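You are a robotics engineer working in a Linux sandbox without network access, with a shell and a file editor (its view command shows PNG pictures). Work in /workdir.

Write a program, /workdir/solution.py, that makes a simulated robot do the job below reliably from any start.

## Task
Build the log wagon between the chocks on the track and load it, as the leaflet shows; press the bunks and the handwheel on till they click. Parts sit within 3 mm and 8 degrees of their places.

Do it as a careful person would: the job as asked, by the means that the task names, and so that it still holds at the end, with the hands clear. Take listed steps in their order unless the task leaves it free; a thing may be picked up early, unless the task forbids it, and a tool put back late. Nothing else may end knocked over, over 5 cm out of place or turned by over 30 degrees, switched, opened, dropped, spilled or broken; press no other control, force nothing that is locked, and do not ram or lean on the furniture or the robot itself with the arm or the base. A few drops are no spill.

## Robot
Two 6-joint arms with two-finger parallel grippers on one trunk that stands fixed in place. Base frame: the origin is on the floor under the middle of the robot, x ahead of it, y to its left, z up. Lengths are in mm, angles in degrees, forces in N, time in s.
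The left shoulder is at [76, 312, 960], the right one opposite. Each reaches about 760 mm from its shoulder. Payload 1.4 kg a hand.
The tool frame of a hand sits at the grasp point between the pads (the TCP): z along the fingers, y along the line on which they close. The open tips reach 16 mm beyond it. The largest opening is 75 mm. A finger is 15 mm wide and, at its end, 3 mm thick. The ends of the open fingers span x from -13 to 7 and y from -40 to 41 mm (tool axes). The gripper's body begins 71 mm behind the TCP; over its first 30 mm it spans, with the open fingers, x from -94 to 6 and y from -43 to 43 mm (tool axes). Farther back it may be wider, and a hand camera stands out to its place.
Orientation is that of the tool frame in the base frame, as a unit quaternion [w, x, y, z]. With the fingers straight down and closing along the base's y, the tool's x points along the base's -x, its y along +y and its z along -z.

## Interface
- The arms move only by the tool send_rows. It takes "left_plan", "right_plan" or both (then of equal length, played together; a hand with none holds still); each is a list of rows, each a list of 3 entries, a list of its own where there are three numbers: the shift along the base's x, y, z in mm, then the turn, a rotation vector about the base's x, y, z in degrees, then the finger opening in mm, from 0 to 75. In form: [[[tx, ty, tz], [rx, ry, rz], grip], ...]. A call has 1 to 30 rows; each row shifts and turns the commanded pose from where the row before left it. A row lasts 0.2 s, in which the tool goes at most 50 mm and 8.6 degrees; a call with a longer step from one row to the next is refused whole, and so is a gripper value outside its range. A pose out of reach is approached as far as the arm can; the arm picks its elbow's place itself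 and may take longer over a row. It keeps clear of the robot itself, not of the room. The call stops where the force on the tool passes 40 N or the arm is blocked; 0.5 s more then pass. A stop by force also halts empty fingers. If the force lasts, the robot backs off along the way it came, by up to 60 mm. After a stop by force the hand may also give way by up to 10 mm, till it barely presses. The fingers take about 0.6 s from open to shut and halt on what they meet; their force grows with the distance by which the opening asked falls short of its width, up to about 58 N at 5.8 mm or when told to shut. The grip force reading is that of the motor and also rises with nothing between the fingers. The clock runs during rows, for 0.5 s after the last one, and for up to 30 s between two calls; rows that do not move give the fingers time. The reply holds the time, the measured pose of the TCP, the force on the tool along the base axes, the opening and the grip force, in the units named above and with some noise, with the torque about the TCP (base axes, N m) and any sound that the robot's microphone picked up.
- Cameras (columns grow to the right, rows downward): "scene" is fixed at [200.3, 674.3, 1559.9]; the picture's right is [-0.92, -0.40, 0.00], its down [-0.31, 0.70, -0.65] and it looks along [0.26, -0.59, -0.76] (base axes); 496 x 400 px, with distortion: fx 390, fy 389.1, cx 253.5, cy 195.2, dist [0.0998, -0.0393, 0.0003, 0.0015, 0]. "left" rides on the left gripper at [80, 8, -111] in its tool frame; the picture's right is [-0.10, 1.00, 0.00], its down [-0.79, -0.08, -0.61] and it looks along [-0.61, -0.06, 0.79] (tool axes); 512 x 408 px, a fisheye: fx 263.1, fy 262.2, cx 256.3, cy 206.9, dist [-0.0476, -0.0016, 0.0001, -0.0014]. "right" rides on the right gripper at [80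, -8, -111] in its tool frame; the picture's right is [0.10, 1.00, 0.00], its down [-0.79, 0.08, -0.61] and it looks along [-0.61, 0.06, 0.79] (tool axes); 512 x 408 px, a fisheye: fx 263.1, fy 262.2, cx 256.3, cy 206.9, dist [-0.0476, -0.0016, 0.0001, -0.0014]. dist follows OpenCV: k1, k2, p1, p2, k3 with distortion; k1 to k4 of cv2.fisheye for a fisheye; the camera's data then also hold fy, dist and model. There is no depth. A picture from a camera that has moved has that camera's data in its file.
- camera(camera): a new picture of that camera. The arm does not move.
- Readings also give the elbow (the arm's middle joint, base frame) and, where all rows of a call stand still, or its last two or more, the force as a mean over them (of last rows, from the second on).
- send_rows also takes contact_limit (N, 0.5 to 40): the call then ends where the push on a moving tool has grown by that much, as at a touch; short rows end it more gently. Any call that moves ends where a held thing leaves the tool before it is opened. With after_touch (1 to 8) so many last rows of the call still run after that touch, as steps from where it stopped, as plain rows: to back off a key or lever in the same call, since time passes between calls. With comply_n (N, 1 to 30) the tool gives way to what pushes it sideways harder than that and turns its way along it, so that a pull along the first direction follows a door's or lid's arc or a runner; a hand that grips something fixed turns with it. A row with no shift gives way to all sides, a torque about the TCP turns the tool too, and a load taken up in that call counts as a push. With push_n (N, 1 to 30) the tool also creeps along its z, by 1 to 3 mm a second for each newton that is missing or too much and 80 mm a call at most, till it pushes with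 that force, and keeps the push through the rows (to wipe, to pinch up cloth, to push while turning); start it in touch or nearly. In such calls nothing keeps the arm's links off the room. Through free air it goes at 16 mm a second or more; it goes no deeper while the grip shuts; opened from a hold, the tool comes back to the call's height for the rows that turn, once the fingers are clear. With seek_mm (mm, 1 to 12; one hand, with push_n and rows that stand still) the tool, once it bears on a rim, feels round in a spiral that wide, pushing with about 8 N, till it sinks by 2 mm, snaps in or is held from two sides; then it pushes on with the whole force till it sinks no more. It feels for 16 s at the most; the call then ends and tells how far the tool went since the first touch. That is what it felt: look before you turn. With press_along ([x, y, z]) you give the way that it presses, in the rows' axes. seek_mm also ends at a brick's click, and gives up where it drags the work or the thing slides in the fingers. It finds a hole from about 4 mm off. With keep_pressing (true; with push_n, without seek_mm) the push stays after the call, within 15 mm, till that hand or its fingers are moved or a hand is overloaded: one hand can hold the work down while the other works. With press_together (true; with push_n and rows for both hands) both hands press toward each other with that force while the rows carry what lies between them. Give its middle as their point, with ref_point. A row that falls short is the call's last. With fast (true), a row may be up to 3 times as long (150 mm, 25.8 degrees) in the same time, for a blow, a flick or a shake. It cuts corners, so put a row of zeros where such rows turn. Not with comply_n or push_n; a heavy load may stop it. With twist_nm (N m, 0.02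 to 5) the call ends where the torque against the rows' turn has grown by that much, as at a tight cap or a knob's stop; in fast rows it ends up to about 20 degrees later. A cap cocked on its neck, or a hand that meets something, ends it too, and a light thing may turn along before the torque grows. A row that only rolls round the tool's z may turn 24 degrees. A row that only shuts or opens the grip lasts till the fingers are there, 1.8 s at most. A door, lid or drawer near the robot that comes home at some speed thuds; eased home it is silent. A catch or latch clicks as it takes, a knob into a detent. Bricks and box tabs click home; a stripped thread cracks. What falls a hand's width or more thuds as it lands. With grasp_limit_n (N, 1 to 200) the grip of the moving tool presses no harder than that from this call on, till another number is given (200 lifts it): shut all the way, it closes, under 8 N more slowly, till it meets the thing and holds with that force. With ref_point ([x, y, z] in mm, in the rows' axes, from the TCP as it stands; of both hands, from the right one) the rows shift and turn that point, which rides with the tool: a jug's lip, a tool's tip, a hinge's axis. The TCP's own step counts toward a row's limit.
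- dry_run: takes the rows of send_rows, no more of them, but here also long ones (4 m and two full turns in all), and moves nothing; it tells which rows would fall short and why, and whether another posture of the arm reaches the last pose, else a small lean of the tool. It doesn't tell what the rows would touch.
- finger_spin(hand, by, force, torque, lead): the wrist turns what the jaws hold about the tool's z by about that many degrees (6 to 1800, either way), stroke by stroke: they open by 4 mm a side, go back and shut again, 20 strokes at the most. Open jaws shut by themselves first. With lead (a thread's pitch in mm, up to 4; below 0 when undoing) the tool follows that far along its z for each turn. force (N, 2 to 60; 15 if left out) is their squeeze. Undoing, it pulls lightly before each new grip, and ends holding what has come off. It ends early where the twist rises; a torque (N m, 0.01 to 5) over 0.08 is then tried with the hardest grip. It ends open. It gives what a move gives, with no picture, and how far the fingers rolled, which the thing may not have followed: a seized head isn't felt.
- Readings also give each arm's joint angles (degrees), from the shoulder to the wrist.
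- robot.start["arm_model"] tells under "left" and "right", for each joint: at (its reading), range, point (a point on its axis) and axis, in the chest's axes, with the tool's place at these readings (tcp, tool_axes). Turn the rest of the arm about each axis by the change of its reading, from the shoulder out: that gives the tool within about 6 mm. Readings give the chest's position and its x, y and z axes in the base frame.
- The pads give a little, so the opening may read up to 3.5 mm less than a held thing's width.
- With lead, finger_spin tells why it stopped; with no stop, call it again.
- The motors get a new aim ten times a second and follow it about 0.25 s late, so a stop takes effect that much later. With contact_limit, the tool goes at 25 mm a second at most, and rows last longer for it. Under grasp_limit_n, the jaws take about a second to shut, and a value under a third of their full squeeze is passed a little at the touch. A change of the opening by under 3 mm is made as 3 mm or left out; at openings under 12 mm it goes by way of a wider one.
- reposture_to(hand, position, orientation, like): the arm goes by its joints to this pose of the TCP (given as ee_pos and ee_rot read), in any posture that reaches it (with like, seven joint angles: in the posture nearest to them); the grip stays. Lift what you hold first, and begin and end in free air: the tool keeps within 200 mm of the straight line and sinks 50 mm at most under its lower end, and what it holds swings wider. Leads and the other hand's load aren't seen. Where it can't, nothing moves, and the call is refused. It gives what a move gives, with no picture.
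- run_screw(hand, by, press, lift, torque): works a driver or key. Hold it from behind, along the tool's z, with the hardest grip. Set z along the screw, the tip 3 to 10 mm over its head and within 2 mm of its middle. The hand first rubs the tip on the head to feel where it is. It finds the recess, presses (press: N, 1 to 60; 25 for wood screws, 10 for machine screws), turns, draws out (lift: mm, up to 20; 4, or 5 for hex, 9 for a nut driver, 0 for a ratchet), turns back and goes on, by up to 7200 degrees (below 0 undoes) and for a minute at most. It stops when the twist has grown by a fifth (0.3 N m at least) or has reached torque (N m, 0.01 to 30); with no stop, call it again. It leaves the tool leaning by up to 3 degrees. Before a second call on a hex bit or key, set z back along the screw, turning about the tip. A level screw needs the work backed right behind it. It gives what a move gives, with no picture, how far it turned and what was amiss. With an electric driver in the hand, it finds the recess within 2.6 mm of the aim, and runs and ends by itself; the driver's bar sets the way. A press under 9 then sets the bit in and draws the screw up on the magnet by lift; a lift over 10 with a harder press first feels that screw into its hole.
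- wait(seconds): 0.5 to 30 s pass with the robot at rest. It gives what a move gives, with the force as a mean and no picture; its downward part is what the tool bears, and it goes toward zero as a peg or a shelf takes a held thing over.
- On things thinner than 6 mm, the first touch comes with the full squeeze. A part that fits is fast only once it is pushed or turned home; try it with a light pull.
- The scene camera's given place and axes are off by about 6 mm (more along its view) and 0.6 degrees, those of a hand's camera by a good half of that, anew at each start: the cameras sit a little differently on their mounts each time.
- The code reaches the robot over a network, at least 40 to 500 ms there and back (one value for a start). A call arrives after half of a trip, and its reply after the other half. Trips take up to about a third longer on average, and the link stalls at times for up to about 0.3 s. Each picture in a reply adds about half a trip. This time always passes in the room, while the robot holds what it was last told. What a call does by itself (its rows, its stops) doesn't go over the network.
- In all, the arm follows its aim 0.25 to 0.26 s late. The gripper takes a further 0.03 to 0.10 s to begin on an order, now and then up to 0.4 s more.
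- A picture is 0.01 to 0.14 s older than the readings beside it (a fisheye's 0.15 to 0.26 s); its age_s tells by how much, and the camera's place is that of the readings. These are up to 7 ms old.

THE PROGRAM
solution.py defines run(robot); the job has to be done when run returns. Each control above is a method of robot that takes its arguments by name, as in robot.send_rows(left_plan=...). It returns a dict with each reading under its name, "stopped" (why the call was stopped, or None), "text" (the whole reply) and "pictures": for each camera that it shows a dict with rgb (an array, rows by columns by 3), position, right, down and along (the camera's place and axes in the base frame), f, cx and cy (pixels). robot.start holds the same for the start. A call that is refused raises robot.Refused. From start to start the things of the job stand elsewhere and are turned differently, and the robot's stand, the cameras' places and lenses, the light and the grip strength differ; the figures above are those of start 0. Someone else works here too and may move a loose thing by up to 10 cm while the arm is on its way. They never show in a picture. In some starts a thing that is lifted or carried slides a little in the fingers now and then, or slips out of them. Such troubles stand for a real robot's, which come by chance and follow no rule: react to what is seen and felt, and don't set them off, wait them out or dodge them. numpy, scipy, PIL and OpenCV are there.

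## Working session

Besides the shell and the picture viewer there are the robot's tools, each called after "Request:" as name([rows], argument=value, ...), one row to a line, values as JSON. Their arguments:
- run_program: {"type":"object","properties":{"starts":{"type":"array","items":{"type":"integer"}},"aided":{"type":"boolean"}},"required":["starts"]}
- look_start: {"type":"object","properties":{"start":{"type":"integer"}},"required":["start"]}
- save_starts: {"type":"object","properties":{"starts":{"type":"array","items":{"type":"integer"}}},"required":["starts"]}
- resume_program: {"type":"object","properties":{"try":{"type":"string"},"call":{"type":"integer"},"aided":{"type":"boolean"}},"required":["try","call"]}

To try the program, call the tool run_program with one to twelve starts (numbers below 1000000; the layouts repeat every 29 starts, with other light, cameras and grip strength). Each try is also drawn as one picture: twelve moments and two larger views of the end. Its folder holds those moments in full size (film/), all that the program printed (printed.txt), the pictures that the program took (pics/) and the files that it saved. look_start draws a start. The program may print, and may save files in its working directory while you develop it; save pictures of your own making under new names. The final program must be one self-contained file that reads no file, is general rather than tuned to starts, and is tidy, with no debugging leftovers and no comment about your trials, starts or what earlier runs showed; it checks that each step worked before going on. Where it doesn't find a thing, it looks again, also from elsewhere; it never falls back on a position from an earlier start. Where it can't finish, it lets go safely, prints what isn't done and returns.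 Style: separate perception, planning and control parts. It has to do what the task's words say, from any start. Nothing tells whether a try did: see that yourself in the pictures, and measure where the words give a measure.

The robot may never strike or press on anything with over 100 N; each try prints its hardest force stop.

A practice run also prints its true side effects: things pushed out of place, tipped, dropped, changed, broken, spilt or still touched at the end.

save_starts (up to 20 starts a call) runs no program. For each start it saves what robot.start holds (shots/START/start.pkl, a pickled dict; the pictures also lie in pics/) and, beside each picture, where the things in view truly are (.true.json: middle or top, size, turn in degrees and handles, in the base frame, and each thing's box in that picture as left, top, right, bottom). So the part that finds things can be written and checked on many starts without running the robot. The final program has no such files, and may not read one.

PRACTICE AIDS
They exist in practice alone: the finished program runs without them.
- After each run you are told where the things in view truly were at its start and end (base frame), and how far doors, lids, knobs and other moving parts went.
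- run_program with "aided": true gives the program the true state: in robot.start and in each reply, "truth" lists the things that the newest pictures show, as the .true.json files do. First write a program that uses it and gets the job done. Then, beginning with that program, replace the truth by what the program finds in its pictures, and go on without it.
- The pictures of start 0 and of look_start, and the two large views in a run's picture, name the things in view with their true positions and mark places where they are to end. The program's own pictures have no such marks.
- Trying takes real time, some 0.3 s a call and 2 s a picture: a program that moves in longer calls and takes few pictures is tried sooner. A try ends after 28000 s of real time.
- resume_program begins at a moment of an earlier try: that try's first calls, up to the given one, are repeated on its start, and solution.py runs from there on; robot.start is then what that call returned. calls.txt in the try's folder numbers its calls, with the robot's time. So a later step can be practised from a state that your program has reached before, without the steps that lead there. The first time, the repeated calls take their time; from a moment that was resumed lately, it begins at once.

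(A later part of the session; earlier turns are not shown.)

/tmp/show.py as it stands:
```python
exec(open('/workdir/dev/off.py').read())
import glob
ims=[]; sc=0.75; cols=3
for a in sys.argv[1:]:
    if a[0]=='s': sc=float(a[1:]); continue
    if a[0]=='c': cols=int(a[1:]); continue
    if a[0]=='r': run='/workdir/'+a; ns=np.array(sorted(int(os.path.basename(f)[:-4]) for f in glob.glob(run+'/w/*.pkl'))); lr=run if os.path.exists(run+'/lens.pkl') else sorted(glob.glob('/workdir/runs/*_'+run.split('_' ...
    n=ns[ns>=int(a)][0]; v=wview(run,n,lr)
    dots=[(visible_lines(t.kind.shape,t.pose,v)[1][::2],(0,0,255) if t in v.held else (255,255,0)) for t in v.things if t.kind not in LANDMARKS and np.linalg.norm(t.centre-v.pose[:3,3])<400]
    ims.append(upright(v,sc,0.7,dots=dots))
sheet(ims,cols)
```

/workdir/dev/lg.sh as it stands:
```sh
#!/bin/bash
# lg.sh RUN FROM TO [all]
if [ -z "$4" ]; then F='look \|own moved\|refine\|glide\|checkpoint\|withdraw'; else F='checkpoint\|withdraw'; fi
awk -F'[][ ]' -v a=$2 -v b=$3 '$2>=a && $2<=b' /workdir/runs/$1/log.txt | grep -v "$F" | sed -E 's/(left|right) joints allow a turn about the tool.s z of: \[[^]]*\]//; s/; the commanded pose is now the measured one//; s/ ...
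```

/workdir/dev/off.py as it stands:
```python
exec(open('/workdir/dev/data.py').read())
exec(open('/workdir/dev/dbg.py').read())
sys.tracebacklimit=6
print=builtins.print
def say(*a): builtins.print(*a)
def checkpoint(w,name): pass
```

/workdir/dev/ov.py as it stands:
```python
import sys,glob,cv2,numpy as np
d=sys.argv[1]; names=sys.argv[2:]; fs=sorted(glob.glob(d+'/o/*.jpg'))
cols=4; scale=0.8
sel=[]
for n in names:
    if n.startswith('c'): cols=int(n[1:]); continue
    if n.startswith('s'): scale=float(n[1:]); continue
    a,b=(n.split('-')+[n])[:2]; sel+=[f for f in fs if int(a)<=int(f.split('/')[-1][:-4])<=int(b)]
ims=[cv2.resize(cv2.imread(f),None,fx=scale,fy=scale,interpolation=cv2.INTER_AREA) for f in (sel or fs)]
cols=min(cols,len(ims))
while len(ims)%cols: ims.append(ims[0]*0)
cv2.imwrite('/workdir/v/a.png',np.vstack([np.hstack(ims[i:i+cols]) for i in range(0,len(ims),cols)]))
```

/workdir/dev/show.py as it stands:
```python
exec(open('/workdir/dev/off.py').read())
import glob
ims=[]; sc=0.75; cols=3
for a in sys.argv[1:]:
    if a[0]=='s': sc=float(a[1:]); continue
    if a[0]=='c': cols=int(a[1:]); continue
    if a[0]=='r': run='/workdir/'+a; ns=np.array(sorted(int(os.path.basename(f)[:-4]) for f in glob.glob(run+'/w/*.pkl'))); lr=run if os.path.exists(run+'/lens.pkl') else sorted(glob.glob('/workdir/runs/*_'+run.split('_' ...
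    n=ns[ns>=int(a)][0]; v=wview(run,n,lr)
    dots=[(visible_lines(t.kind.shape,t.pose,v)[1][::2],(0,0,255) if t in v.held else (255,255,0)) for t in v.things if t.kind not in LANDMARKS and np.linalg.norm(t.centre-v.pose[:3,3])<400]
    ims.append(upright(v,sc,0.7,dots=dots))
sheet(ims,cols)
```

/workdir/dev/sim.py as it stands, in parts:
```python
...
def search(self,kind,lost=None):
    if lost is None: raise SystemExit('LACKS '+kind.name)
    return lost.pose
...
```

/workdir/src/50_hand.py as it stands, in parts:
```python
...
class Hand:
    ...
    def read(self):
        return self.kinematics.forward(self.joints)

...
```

View /workdir/v/a.png

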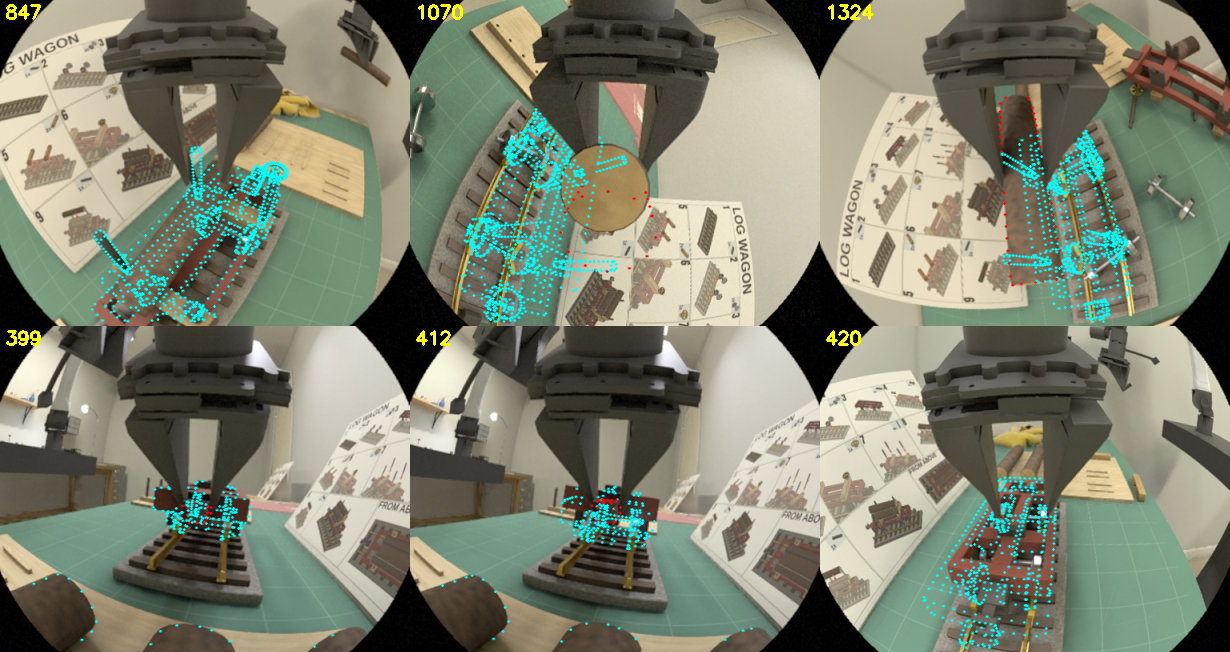

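```bash
cd /workdir; W=170 dev/lg.sh 040_start2 525 700 | grep -v "None / the" | head -50;  W=170 dev/lg.sh 040_start5 500 700 | grep -v "None / the" | head -44; rm -f v/a.png; python3 dev/ov.py runs/040_start2 540-590 s0.5 c6 | tail -1
```

```text
525 set_down None
525 PLAN handwheel [346.52 104.25 748.45] right cost 0.7 take [-0.19 0.27 -0.94] 42 put [-0.12 0.32 -0.94] 34 stage None 0.2s
539 take opening 23.6
554 align [ 0.2 -0.11 8.35] 0.8
563 lower 3 [-0.16 -0.09 8.86] 5.4 [-4.7 -6.4 4. ]
570 press left (25,) 2 [ 1.5 4.7 25.8]
571 press right (25,) 2 [ 1.1 0.6 12.1]
572 press right (30,) 2 [-3.2 -3.2 27.4]
573 press right (30,) 2 [-5.6 -3.2 31.5]
574 ease right [0.9 1.5 4.4] [430.44 51.9 833.38]
575 ease left [-3.4 1.5 2.9] [449.44 193.68 846.51]
598 align [ 1.65 -0.32 0.68] 1.0
600 lower 3 [ 1.92 -0.47 1.03] 1.5 [-0.2 0. 1.4]
607 press left (25,) 2 [-0.7 6.1 25.5]
608 press right (25,) 2 [-3.8 -6. 7.9]
609 >> send_rows {'push_n': 30, 'press_along': [0, 0, -1]} stopped in row 12 (right hand): the force on the tool passed its limit at 40 N (the readings are from after the
609 press right (30,) 2 [-3.2 -4.5 -1.2]
610 >> send_rows {'push_n': 30, 'press_along': [0, 0, -1]} None / stops so far: 1, the hardest at 40 N
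610 press right (30,) 2 [ 0. 1. 30.1]
611 >> send_rows {'push_n': 1.5, 'press_along': [0, 0, -1]} None / stops so far: 1, the hardest at 40 N
611 ease right [-5.5 -6. 2.3] [406.87 36.5 816.76]
612 >> send_rows {'push_n': 1.5, 'press_along': [0, 0, -1]} None / stops so far: 1, the hardest at 40 N
612 ease left [-1.5 0.5 3.6] [445.98 195.08 846.55]
613 >> send_rows {} None / stops so far: 1, the hardest at 40 N
614 >> send_rows {} None / stops so far: 1, the hardest at 40 N
615 >> send_rows {} None / stops so far: 1, the hardest at 40 N
618 >> send_rows {} None / stops so far: 1, the hardest at 40 N
619 >> send_rows {} None / stops so far: 1, the hardest at 40 N
622 >> send_rows {} None / stops so far: 1, the hardest at 40 N
623 >> send_rows {} None / stops so far: 1, the hardest at 40 N
626 >> send_rows {} None / stops so far: 1, the hardest at 40 N
627 >> send_rows {} None / stops so far: 1, the hardest at 40 N
630 >> send_rows {} None / stops so far: 1, the hardest at 40 N
631 >> send_rows {} None / stops so far: 1, the hardest at 40 N
633 align [ 1.17 -1.71 5.1 ] 0.7
634 >> send_rows {} None / stops so far: 1, the hardest at 40 N
635 >> send_rows {} None / stops so far: 1, the hardest at 40 N
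636 >> send_rows {} None / stops so far: 1, the hardest at 40 N
638 lower 3 [ 0.21 -0.25 3.45] 0.8 [-1.1 -0.5 1. ]
639 >> send_rows {'grasp_limit_n': 200} None / stops so far: 1, the hardest at 40 N
640 >> send_rows {} None / stops so far: 1, the hardest at 40 N
641 >> send_rows {} None / stops so far: 1, the hardest at 40 N
643 >> send_rows {} None / stops so far: 1, the hardest at 40 N
645 >> send_rows {} None / stops so far: 1, the hardest at 40 N
646 >> send_rows {'push_n': 25, 'press_along': [0, 0, -1], 'keep_pressing': True} None / stops so far: 1, the hardest at 40 N
646 press left (25,) 2 [ 0.8 10.8 26. ]
647 press right (25,) 2 [-0.2 0.6 10.5]
648 >> send_rows {'push_n': 30, 'press_along': [0, 0, -1]} None / stops so far: 1, the hardest at 40 N
648 press right (30,) 2 [-0.6 1. 29.9]
649 >> send_rows {'push_n': 30, 'press_along': [0, 0, -1]} None / stops so far: 1, the hardest at 40 N
500 run RESULT right bunk [ 0.26 -0.29 0.57] 0.4
500 PLAN handwheel [634.7 356.74 756.45] left cost 1.4 take [ 0.4 0.27 -0.87] 42 put [-0.17 -0.47 -0.87] 38 stage [384.2 99.93 742. ] 0.5s
513 take opening 24.4
525 let_go [-0.6 0.1 -1.9]
526 set_down None
526 PLAN handwheel [385.58 102.63 748.25] right cost 0.8 take [-0.2 0.47 -0.86] 42 put [ 0.09 0.5 -0.86] 34 stage None 0.1s
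538 take opening 23.7
555 align [0.57 0.46 7.96] 0.5
561 lower 3 [ 0.15 -0.22 2.05] 0.3 [ 7.8 3.4 -0.2]
568 press left (25,) 2 [ 0.1 3.8 25. ]
569 press right (25,) 2 [ 3.7 0.6 10.8]
570 press right (30,) 2 [-5.4 -8.4 29.4]
571 press right (30,) 2 [-4. -7.1 28.8]
572 ease right [ 0.4 -0.5 4.2] [507.72 -1.95 832.49]
573 ease left [-5. 1.2 3.8] [537.97 151.31 845.03]
606 align [-0.12 0.19 7.81] 0.6
615 lower 3 [-0.68 0.75 3.6 ] 1.0 [1.4 0.4 1.4]
622 press left (25,) 2 [-4.7 5.2 25.2]
623 press right (25,) 2 [2.8 0.8 8.5]
624 press right (30,) 2 [ -6.5 -10.9 30.4]
625 press right (30,) 2 [ -7. -10.5 30.6]
626 ease right [0.3 0.7 2.3] [507.46 -3.29 831.97]
627 ease left [-4.7 1.9 1.8] [534.74 121.67 831.44]
669 align [-0.14 0.69 8.16] 2.2
676 lower 3 [0.72 0.35 2.99] 1.2 [0.8 0.1 1.8]
683 press left (25,) 2 [-0.3 5.1 24.9]
684 press right (25,) 2 [ 2.1 -3.7 12.5]
685 press right (30,) 2 [ -4.7 -10.2 27.8]
686 press right (30,) 2 [ -3.4 -11. 30.3]
687 ease right [3.1 2.6 4.9] [509.18 0.36 829.47]
688 ease left [-7.4 0.8 4. ] [532.5 122.94 831.17]
692 PRINT handwheel: the frame is not where it was
```

View /workdir/v/a.png

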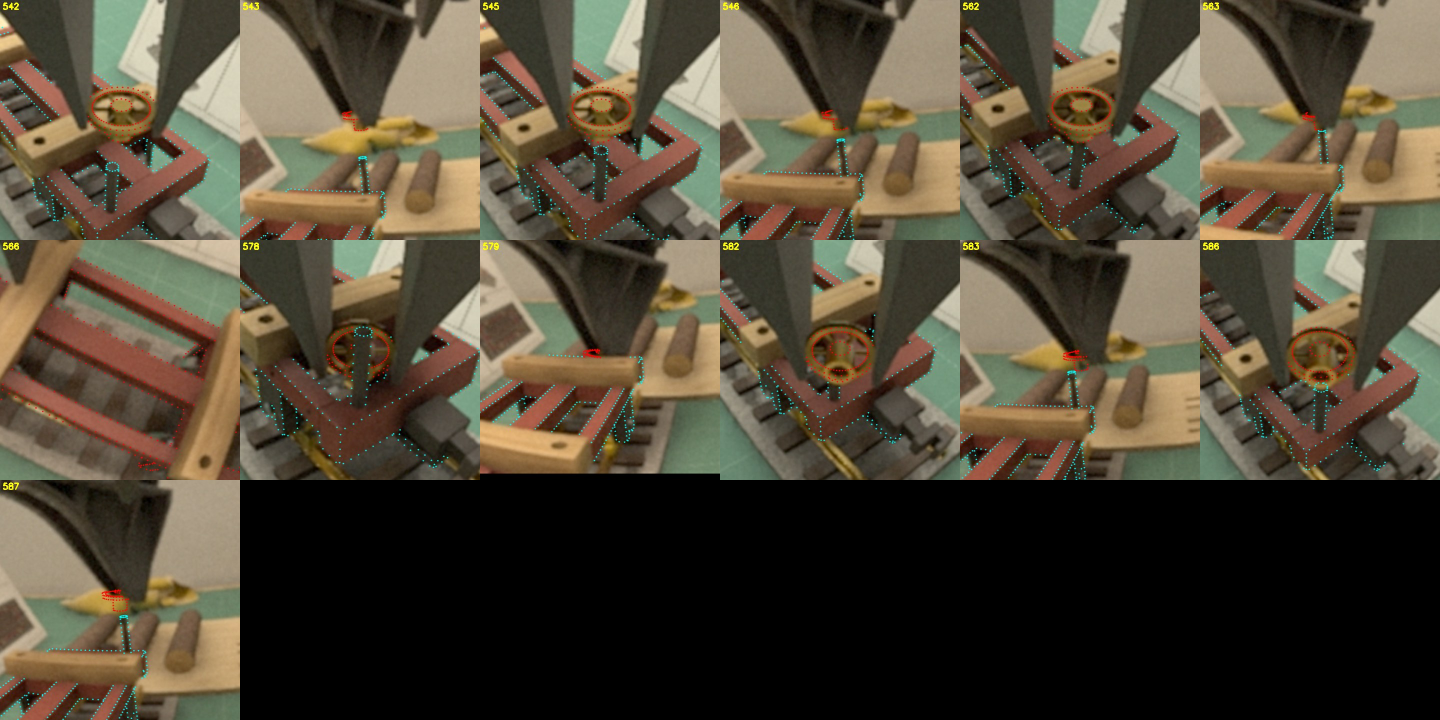

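```bash
cd /workdir; for s in 1 4 5 6 9 13; do n=$(grep "RESULT handwheel" runs/040_start$s/log.txt | head -1 | sed -E 's/^\[([0-9]+).*/\1/'); echo "== $s"; grep "PLAN handwheel" runs/040_start$s/log.txt | tail -1 | sed -E 's/ +/ /g' | cut -c1-150; W=200 dev/lg.sh 040_start$s $((n-32)) $n | grep -v "None / stops\|let_go\|ease left" | sed -E "s/>> send_rows .*seek_mm': 3\}//; s/stopped in row . \(right hand\)://" | cut -c1-190; done
```

```text
== 1
[488 128s] PLAN handwheel [384.86 31.44 748.42] right cost 0.0 take [ 0.02 0.2 -0.98] 42 put [ 0.15 0.09 -0.98] 34 stage None 0.1s
513 align [ 0.07 -0.38 8.58] 0.6
521 lower 3 [ 0.34 -0.08 2.49] 0.3 [5.2 3.1 0.5]
528 press left (25,) 2 [-1.1 8.2 25.2]
529   it sank and bears again, or is held from two sides / the right tool went since the first touch: 
529 press right (25,) 3 [0.6 1.7 8.4]
530 ease right [2.5 3.1 6.4] [458.34 -48.06 857.13]
537 run RESULT handwheel [-0.06 -0.38 0.42] 0.4
537 PLAN far stake of the right bunk [384.17 257.02 782.61] left cost 0.0 take [ 0.12 0.12 -0.99] 24 put [ 0.13 -0.12 -0.98] 16 stage None 0.1s
== 4
[502 106s] PLAN handwheel [321.81 -21.25 748.32] right cost 0.0 take [ 0.12 -0.12 -0.99] 42 put [ 0.09 -0.15 -0.98] 34 stage None 0.1s
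532 align [-0.11 -0.16 7.45] 0.7
542 lower 3 [ 0.24 -0.17 3.67] 0.8 [0. 0.4 1. ]
549 press left (25,) 2 [ 2.8 5.8 25. ]
550   it sank and bears again, or is held from two sides / the right tool went since the first touch: 
550 press right (25,) 3 [-3.9 -1.8 4.3]
551 ease right [-1.9 -1.4 1.1] [395.81 -2.24 855.81]
558 run RESULT handwheel [ 0.66 -0.29 0.46] 0.7
558 PLAN far stake of the right bunk [331.85 314.25 782.51] left cost 0.0 take [ 0.13 -0.12 -0.99] 24 put [-0.09 -0.15 -0.98] 16 stage None 0.1s
== 5
[813 199s] PLAN handwheel [433.35 38.12 748.2 ] right cost 0.8 take [ 0.38 0.14 -0.91] 42 put [ 0.47 -0.17 -0.86] 34 stage None 0.2s
838 align [0.04 0.21 8.71] 1.3
846 lower 3 [-0.29 -0.37 2.88] 2.8 [-4.1 -2.6 0.2]
853 press left (25,) 2 [-2.3 7.5 25.6]
854  None / the right tool went since the first touch: [0.3, -0.1, -0.3]
854 press right (25,) 2 [ 0. -0.8 12.2]
855 >> send_rows {'push_n': 30, 'press_along': [0, 0, -1]} None / heard: snap
855 press right (30,) 3 [ -9.6 -10.4 28.9]
856 ease right [ 0.5 -1.4 5.8] [506.05 -1.59 853.72]
863 run RESULT handwheel [ 0.66 -0.32 0.6 ] 0.7
863 PLAN far stake of the right bunk [409.54 312.54 781.81] left cost 0.1 take [ 0.01 0.34 -0.94] 24 put [ 0.17 -0.3 -0.94] 16 stage None 0.2s
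== 6
[528 122s] PLAN handwheel [442.32 33.49 748.37] right cost 0.8 take [ 0.46 0.17 -0.87] 42 put [ 0.09 0.49 -0.87] 34 stage None 0.1s
558 align [ 0.1 -0.15 7.2 ] 0.4
568 lower 3 [0.12 0.27 3.94] 0.8 [-5.1 -3. -0.7]
575 press left (25,) 2 [-4. 4.9 26. ]
576  None / the right tool went since the first touch: [0.2, -0.2, -0.3] / stops so far: 4, the hardest at 40 N
576 press right (25,) 2 [ 1.8 0.3 11.5]
577 >> send_rows {'push_n': 30, 'press_along': [0, 0, -1]} None / heard: snap / stops so far: 4, the hardest at 40 N
577 press right (30,) 3 [-7.6 -8.2 30.4]
578 ease right [-0.5 -0.7 5.8] [513.73 53.31 856.57]
585 run RESULT handwheel [ 0.23 -0.13 0.11] 0.4
585 PLAN far stake of the right bunk [415.27 371.17 782.43] left cost 0.0 take [ 0.09 -0.15 -0.98] 24 put [ 0.16 -0.06 -0.99] 16 stage None 0.1s
== 9
[483 107s] PLAN handwheel [375.13 18.28 748.39] right cost 0.0 take [ 0. 0.2 -0.98] 42 put [ 0.06 0.17 -0.98] 34 stage None 0.1s
522 align [-0.21 -0.12 7.5 ] 0.8
531 lower 3 [-0.25 -0.13 3.08] 0.3 [1.6 1.3 1.6]
538 press left (25,) 2 [ 0.1 7.4 25.5]
539  None / the right tool went since the first touch: [0.0, 0.2, 0.0]
539 press right (25,) 2 [-4.9 -4.4 9.6]
540 >> send_rows {'push_n': 30, 'press_along': [0, 0, -1]} None / heard: snap
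540 press right (30,) 3 [-1.4 -2.1 30.3]
541 ease right [-7.4 -5.1 2.9] [459.27 -49.12 856.32]
548 run RESULT handwheel [-0.23 -0.67 0.47] 0.6
548 PLAN far stake of the right bunk [346.85 252.54 781.92] left cost 0.1 take [ 0.31 -0.15 -0.94] 24 put [ 0.32 0.11 -0.94] 16 stage None 0.1s
== 13
[511 140s] PLAN handwheel [385.63 105.76 749.34] right cost 3.7 take [ 0.04 0.13 -0.99] 42 put [ 0.8 -0.15 -0.58] 34 stage None 3.0s
552 align [ 0.22 -0.08 8.32] 0.4
561 lower 3 [ 1.06 -1.15 6.39] 0.7 [-2.2 -1.7 5.7]
568 press left (25,) 2 [-1.4 0.3 24.3]
569   it sank and bears again, or is held from two sides / the right tool went since the first touch: 
569 press right (25,) 3 [-6.1 -3. 3.3]
570 ease right [-6. -4.4 3.3] [507.01 -0.41 852.28]
577 run RESULT handwheel [-0.11 -0.01 0.52] 7.8
577 PLAN far stake of the right bunk [408.25 330.75 781.96] left cost 0.1 take [ 0.24 0.25 -0.94] 24 put [ 0.01 -0.35 -0.94] 16 stage None 0.2s
```

```bash
cd /workdir; W=150 dev/lg.sh 040_start2 525 563 a | grep -v "refine\| frame " | sed 's/share.*innov//' | head -32; rm -f v/a.png; python3 dev/show.py s1.2 c2 runs/040_start2 545 546 | tail -3
```

```text
525 look 525 left  [ 0.79 -0.49 0.76 -0.14 -0.22 -0.07] doubt 0.21
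525 handwheel 0.44/144 own moved [-0.47 0.09 -0.05 -0.59 -0.23 -5.94] at [346.55 104.18 741.95]
525 set_down None
525 PLAN handwheel [346.52 104.25 748.45] right cost 0.7 take [-0.19 0.27 -0.94] 42 put [-0.12 0.32 -0.94] 34 stage None 0.2s
529 look 529 right  [-0.68 -2.03 -2.27 -0.49 -0.33 0.26] doubt 0.25
529 handwheel 0.68/138 own moved [-0.59 0.2 0.03 -1.6 -1.11 6.05] at [345.96 104.38 741.98]
532 look 532 right  [ 2.68 -1.85 -0.47 -0.16 -0.11 -0.32] doubt 0.22
532 handwheel 0.68/138 own moved [ 0.18 -0.07 -0.01 0.04 -0.17 -5.83] at [346.14 104.32 741.97]
536 glide right left 0.1 off [0.57 0.49] F [-0.3 -1.2 1.3] 4 calls
539 look 539 right  [ 0.72 0.25 -0.32 0.07 -0.02 -0.07] doubt 0.23
539 handwheel 0.75/125 own moved [-0.76 0.03 1.48 -0.05 -0.6 0.01] at [344.99 103.56 761.94]
539 take opening 23.6
543 look 542 right  [-0.03 -0.15 -0.43 -0.3 0.02 0.11] doubt 0.29
543 look 543 left  [-0.02 -0.08 1.67 -0.02 -0.31 -0.08] doubt 0.68
543 handwheel 0.68/125 0.41/40 own moved [ 1.3 -0.14 -1.91 0.68 0.52 -0.28] at [420.81 43.3 866.29]
546 look 545 right  [ 0.1 -0.7 -0.01 -0.1 -0.03 -0.08] doubt 0.24
546 look 546 left  [-0.12 0.15 -0.19 0.02 0.1 0.01] doubt 0.54
546 handwheel 0.65/125 0.46/40 own moved [ 0.08 0.03 -0.05 -0.27 0.11 0.09] at [419.91 46.85 854.59]
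551 glide right left -0.9 off [-0.31 -0.44] F [-0.4 1.1 0.7] 5 calls
554 glide right left -0.2 off [-0.11 -0.2 ] F [-1.9 -1.9 0.5] 3 calls
554 align [ 0.2 -0.11 8.35] 0.8
561 glide right left 0.3 off [-1.87 -2.13] F [-4.7 -6.4 4. ] 7 calls
563 look 562 right  [ 2.2 -1.84 0.95 -0.02 -0.27 -0.27] doubt 0.26
563 look 563 left  [ 0.14 0.14 0.13 -0.05 -0.04 0.04] doubt 0.54
563 handwheel 0.63/127 0.36/33 own moved [ 0.29 0.05 -0.38 -0.35 0.49 0.12] at [421.06 42.75 843.23]
563 lower 3 [-0.16 -0.09 8.86] 5.4 [-4.7 -6.4 4. ]
```

View /workdir/v/a.png

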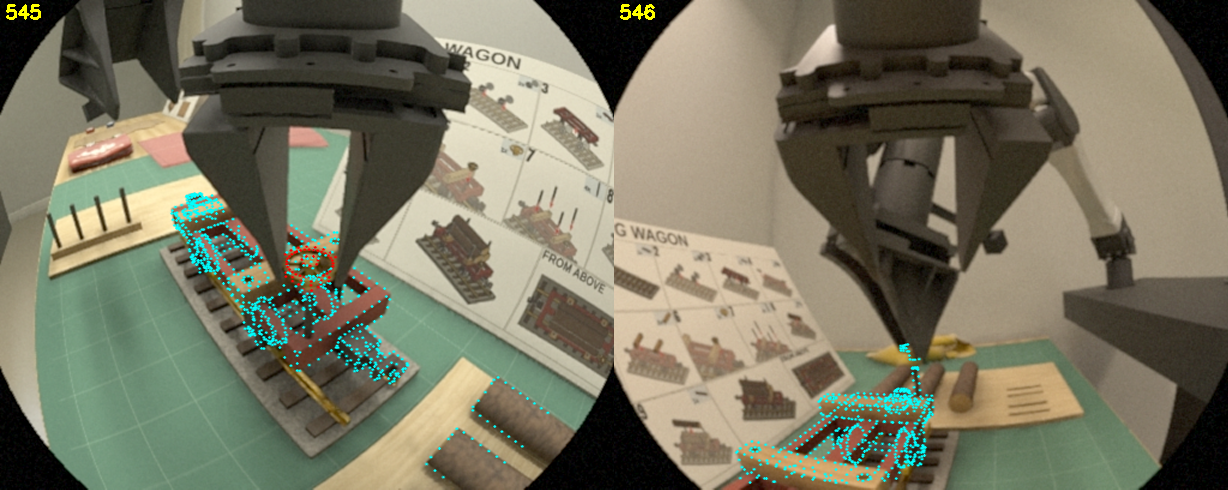

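```bash
cd /workdir; cat > /tmp/a.py <<'E'
exec(open('/workdir/dev/off.py').read())
import glob,re
for s in (0,1,2,3,4,5,6,9,10,13,24,26):
    run='/workdir/runs/040_start%d'%s; L=open(run+'/log.txt').read().split('\n'); out=[]
    for i,l in enumerate(L):
        if '   take opening' in l:
            a=L[i-1]; b=next((x for x in L[i+1:i+12] if 'own moved' in x),None)
            for x,tag in ((a,'L'),(b,'B')):
                m=x and re.search(r'^\[(\d+) \S+\s+(\w+) (.*) own moved \[(.*?)\]',x)
                if m:
                    d=np.array(m[4].split(),float)
                    if np.linalg.norm(d[:3])>2.6 or abs(d[4])>5: out.append('%s%s %s %s %s'%(tag,m[1],m[2][:5],m[3],np.round(d[[0,2,4]],1)))
    print(s,'; '.join(out))
E
python3 /tmp/a.py 2>&1 | tail -12 | sed -E 's/ +/ /g' | cut -c1-700
```

```text
0 L328 coupl 0.64/82 [-3. 0.5 0.7]
1 L304 coupl 0.65/129 [-0.6 1.6 -5.3]; L474 handw 0.73/129 [-0.9 4.1 -1.7]; L698 stake 0.75/55 [-1.4 -1.6 -5.7]; B703 stake 0.66/52 0.80/47 [0. 0.8 5.3]; L762 stake 0.67/64 [ 0.2 -4.3 3. ]; L789 stake 0.69/55 [ 0.7 -5. -0.3]; B794 stake 0.64/50 0.76/75 [-1.5 5.7 0.6]; L937 log 0.76/86 [-1.8 -2. 0. ]
2 B257 coupl 0.60/100 0.39/91 [ 2.4 -2.3 2.1]; B324 coupl 0.56/100 0.47/64 [ 1.8 -2.1 -1.5]; B1065 handw 0.53/66 [-1.2 4. -3.3]; B1103 handw 0.47/67 [-1.3 4.3 -1.2]; B1207 handw 0.41/62 [-2.6 -0.3 6.8]
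3 
4 L678 stake 0.74/47 [-1.3 -2.3 -1.6]
5 B830 handw 0.69/129 0.55/81 [ 1.7 -2.4 0.6]; L877 stake 0.75/52 [-0.9 -2.6 -1.7]; B1088 stake 0.50/42 0.72/59 [ 2.9 -1.5 14.7]; L1138 stake 0.72/42 [ 0.4 -4.5 -2.6]; L1326 stake 0.63/65 [ 0.1 -4.4 3.8]; L1356 stake 0.62/57 [ 2.5 -3.6 3.9]; B1435 stake 0.62/66 [ 1.1 -4. 2.6]; L1462 stake 0.69/59 [ 0.9 0.6 -11.6]; B1467 stake 0.76/55 0.73/72 [-1.4 5. 5.5]; L1507 log 0.59/63 [-4.4 -0.6 -2.4]
6 L232 coupl 0.64/112 [-1.7 3.6 -1.2]; B237 coupl 0.56/113 0.59/73 [ 3.7 -4. 2.1]; B520 handw 0.46/122 [-1.4 0.5 7. ]; B650 stake 0.70/50 0.76/44 [ 1.5 -2.7 1.4]; B748 stake 0.54/47 0.82/52 [ 2.5 -2.6 0.5]; B944 log 0.36/24 0.69/85 [3. 0.2 1.8]
9 L289 coupl 0.68/84 [-2.7 0.9 1.4]; B499 handw 0.48/120 0.58/75 [-0.2 -2.1 -5.5]; L562 stake 0.74/53 [-4.9 -0.7 -2.9]; L627 stake 0.70/44 [-1.3 -2.8 -2.5]
10 
13 L523 handw 0.56/47 [-2. 3.5 -6.9]; B527 handw 0.54/46 0.57/38 [ 3.2 -4.2 8.9]; L590 stake 0.78/51 [-1.9 -2.9 -4.4]; B800 stake 0.64/62 0.67/49 [ 0.2 -0.1 5.6]
24 
26 L304 coupl 0.67/102 [-1.1 4.1 -1.2]; B308 coupl 0.66/105 0.50/94 [ 3. -3.6 3. ]
```

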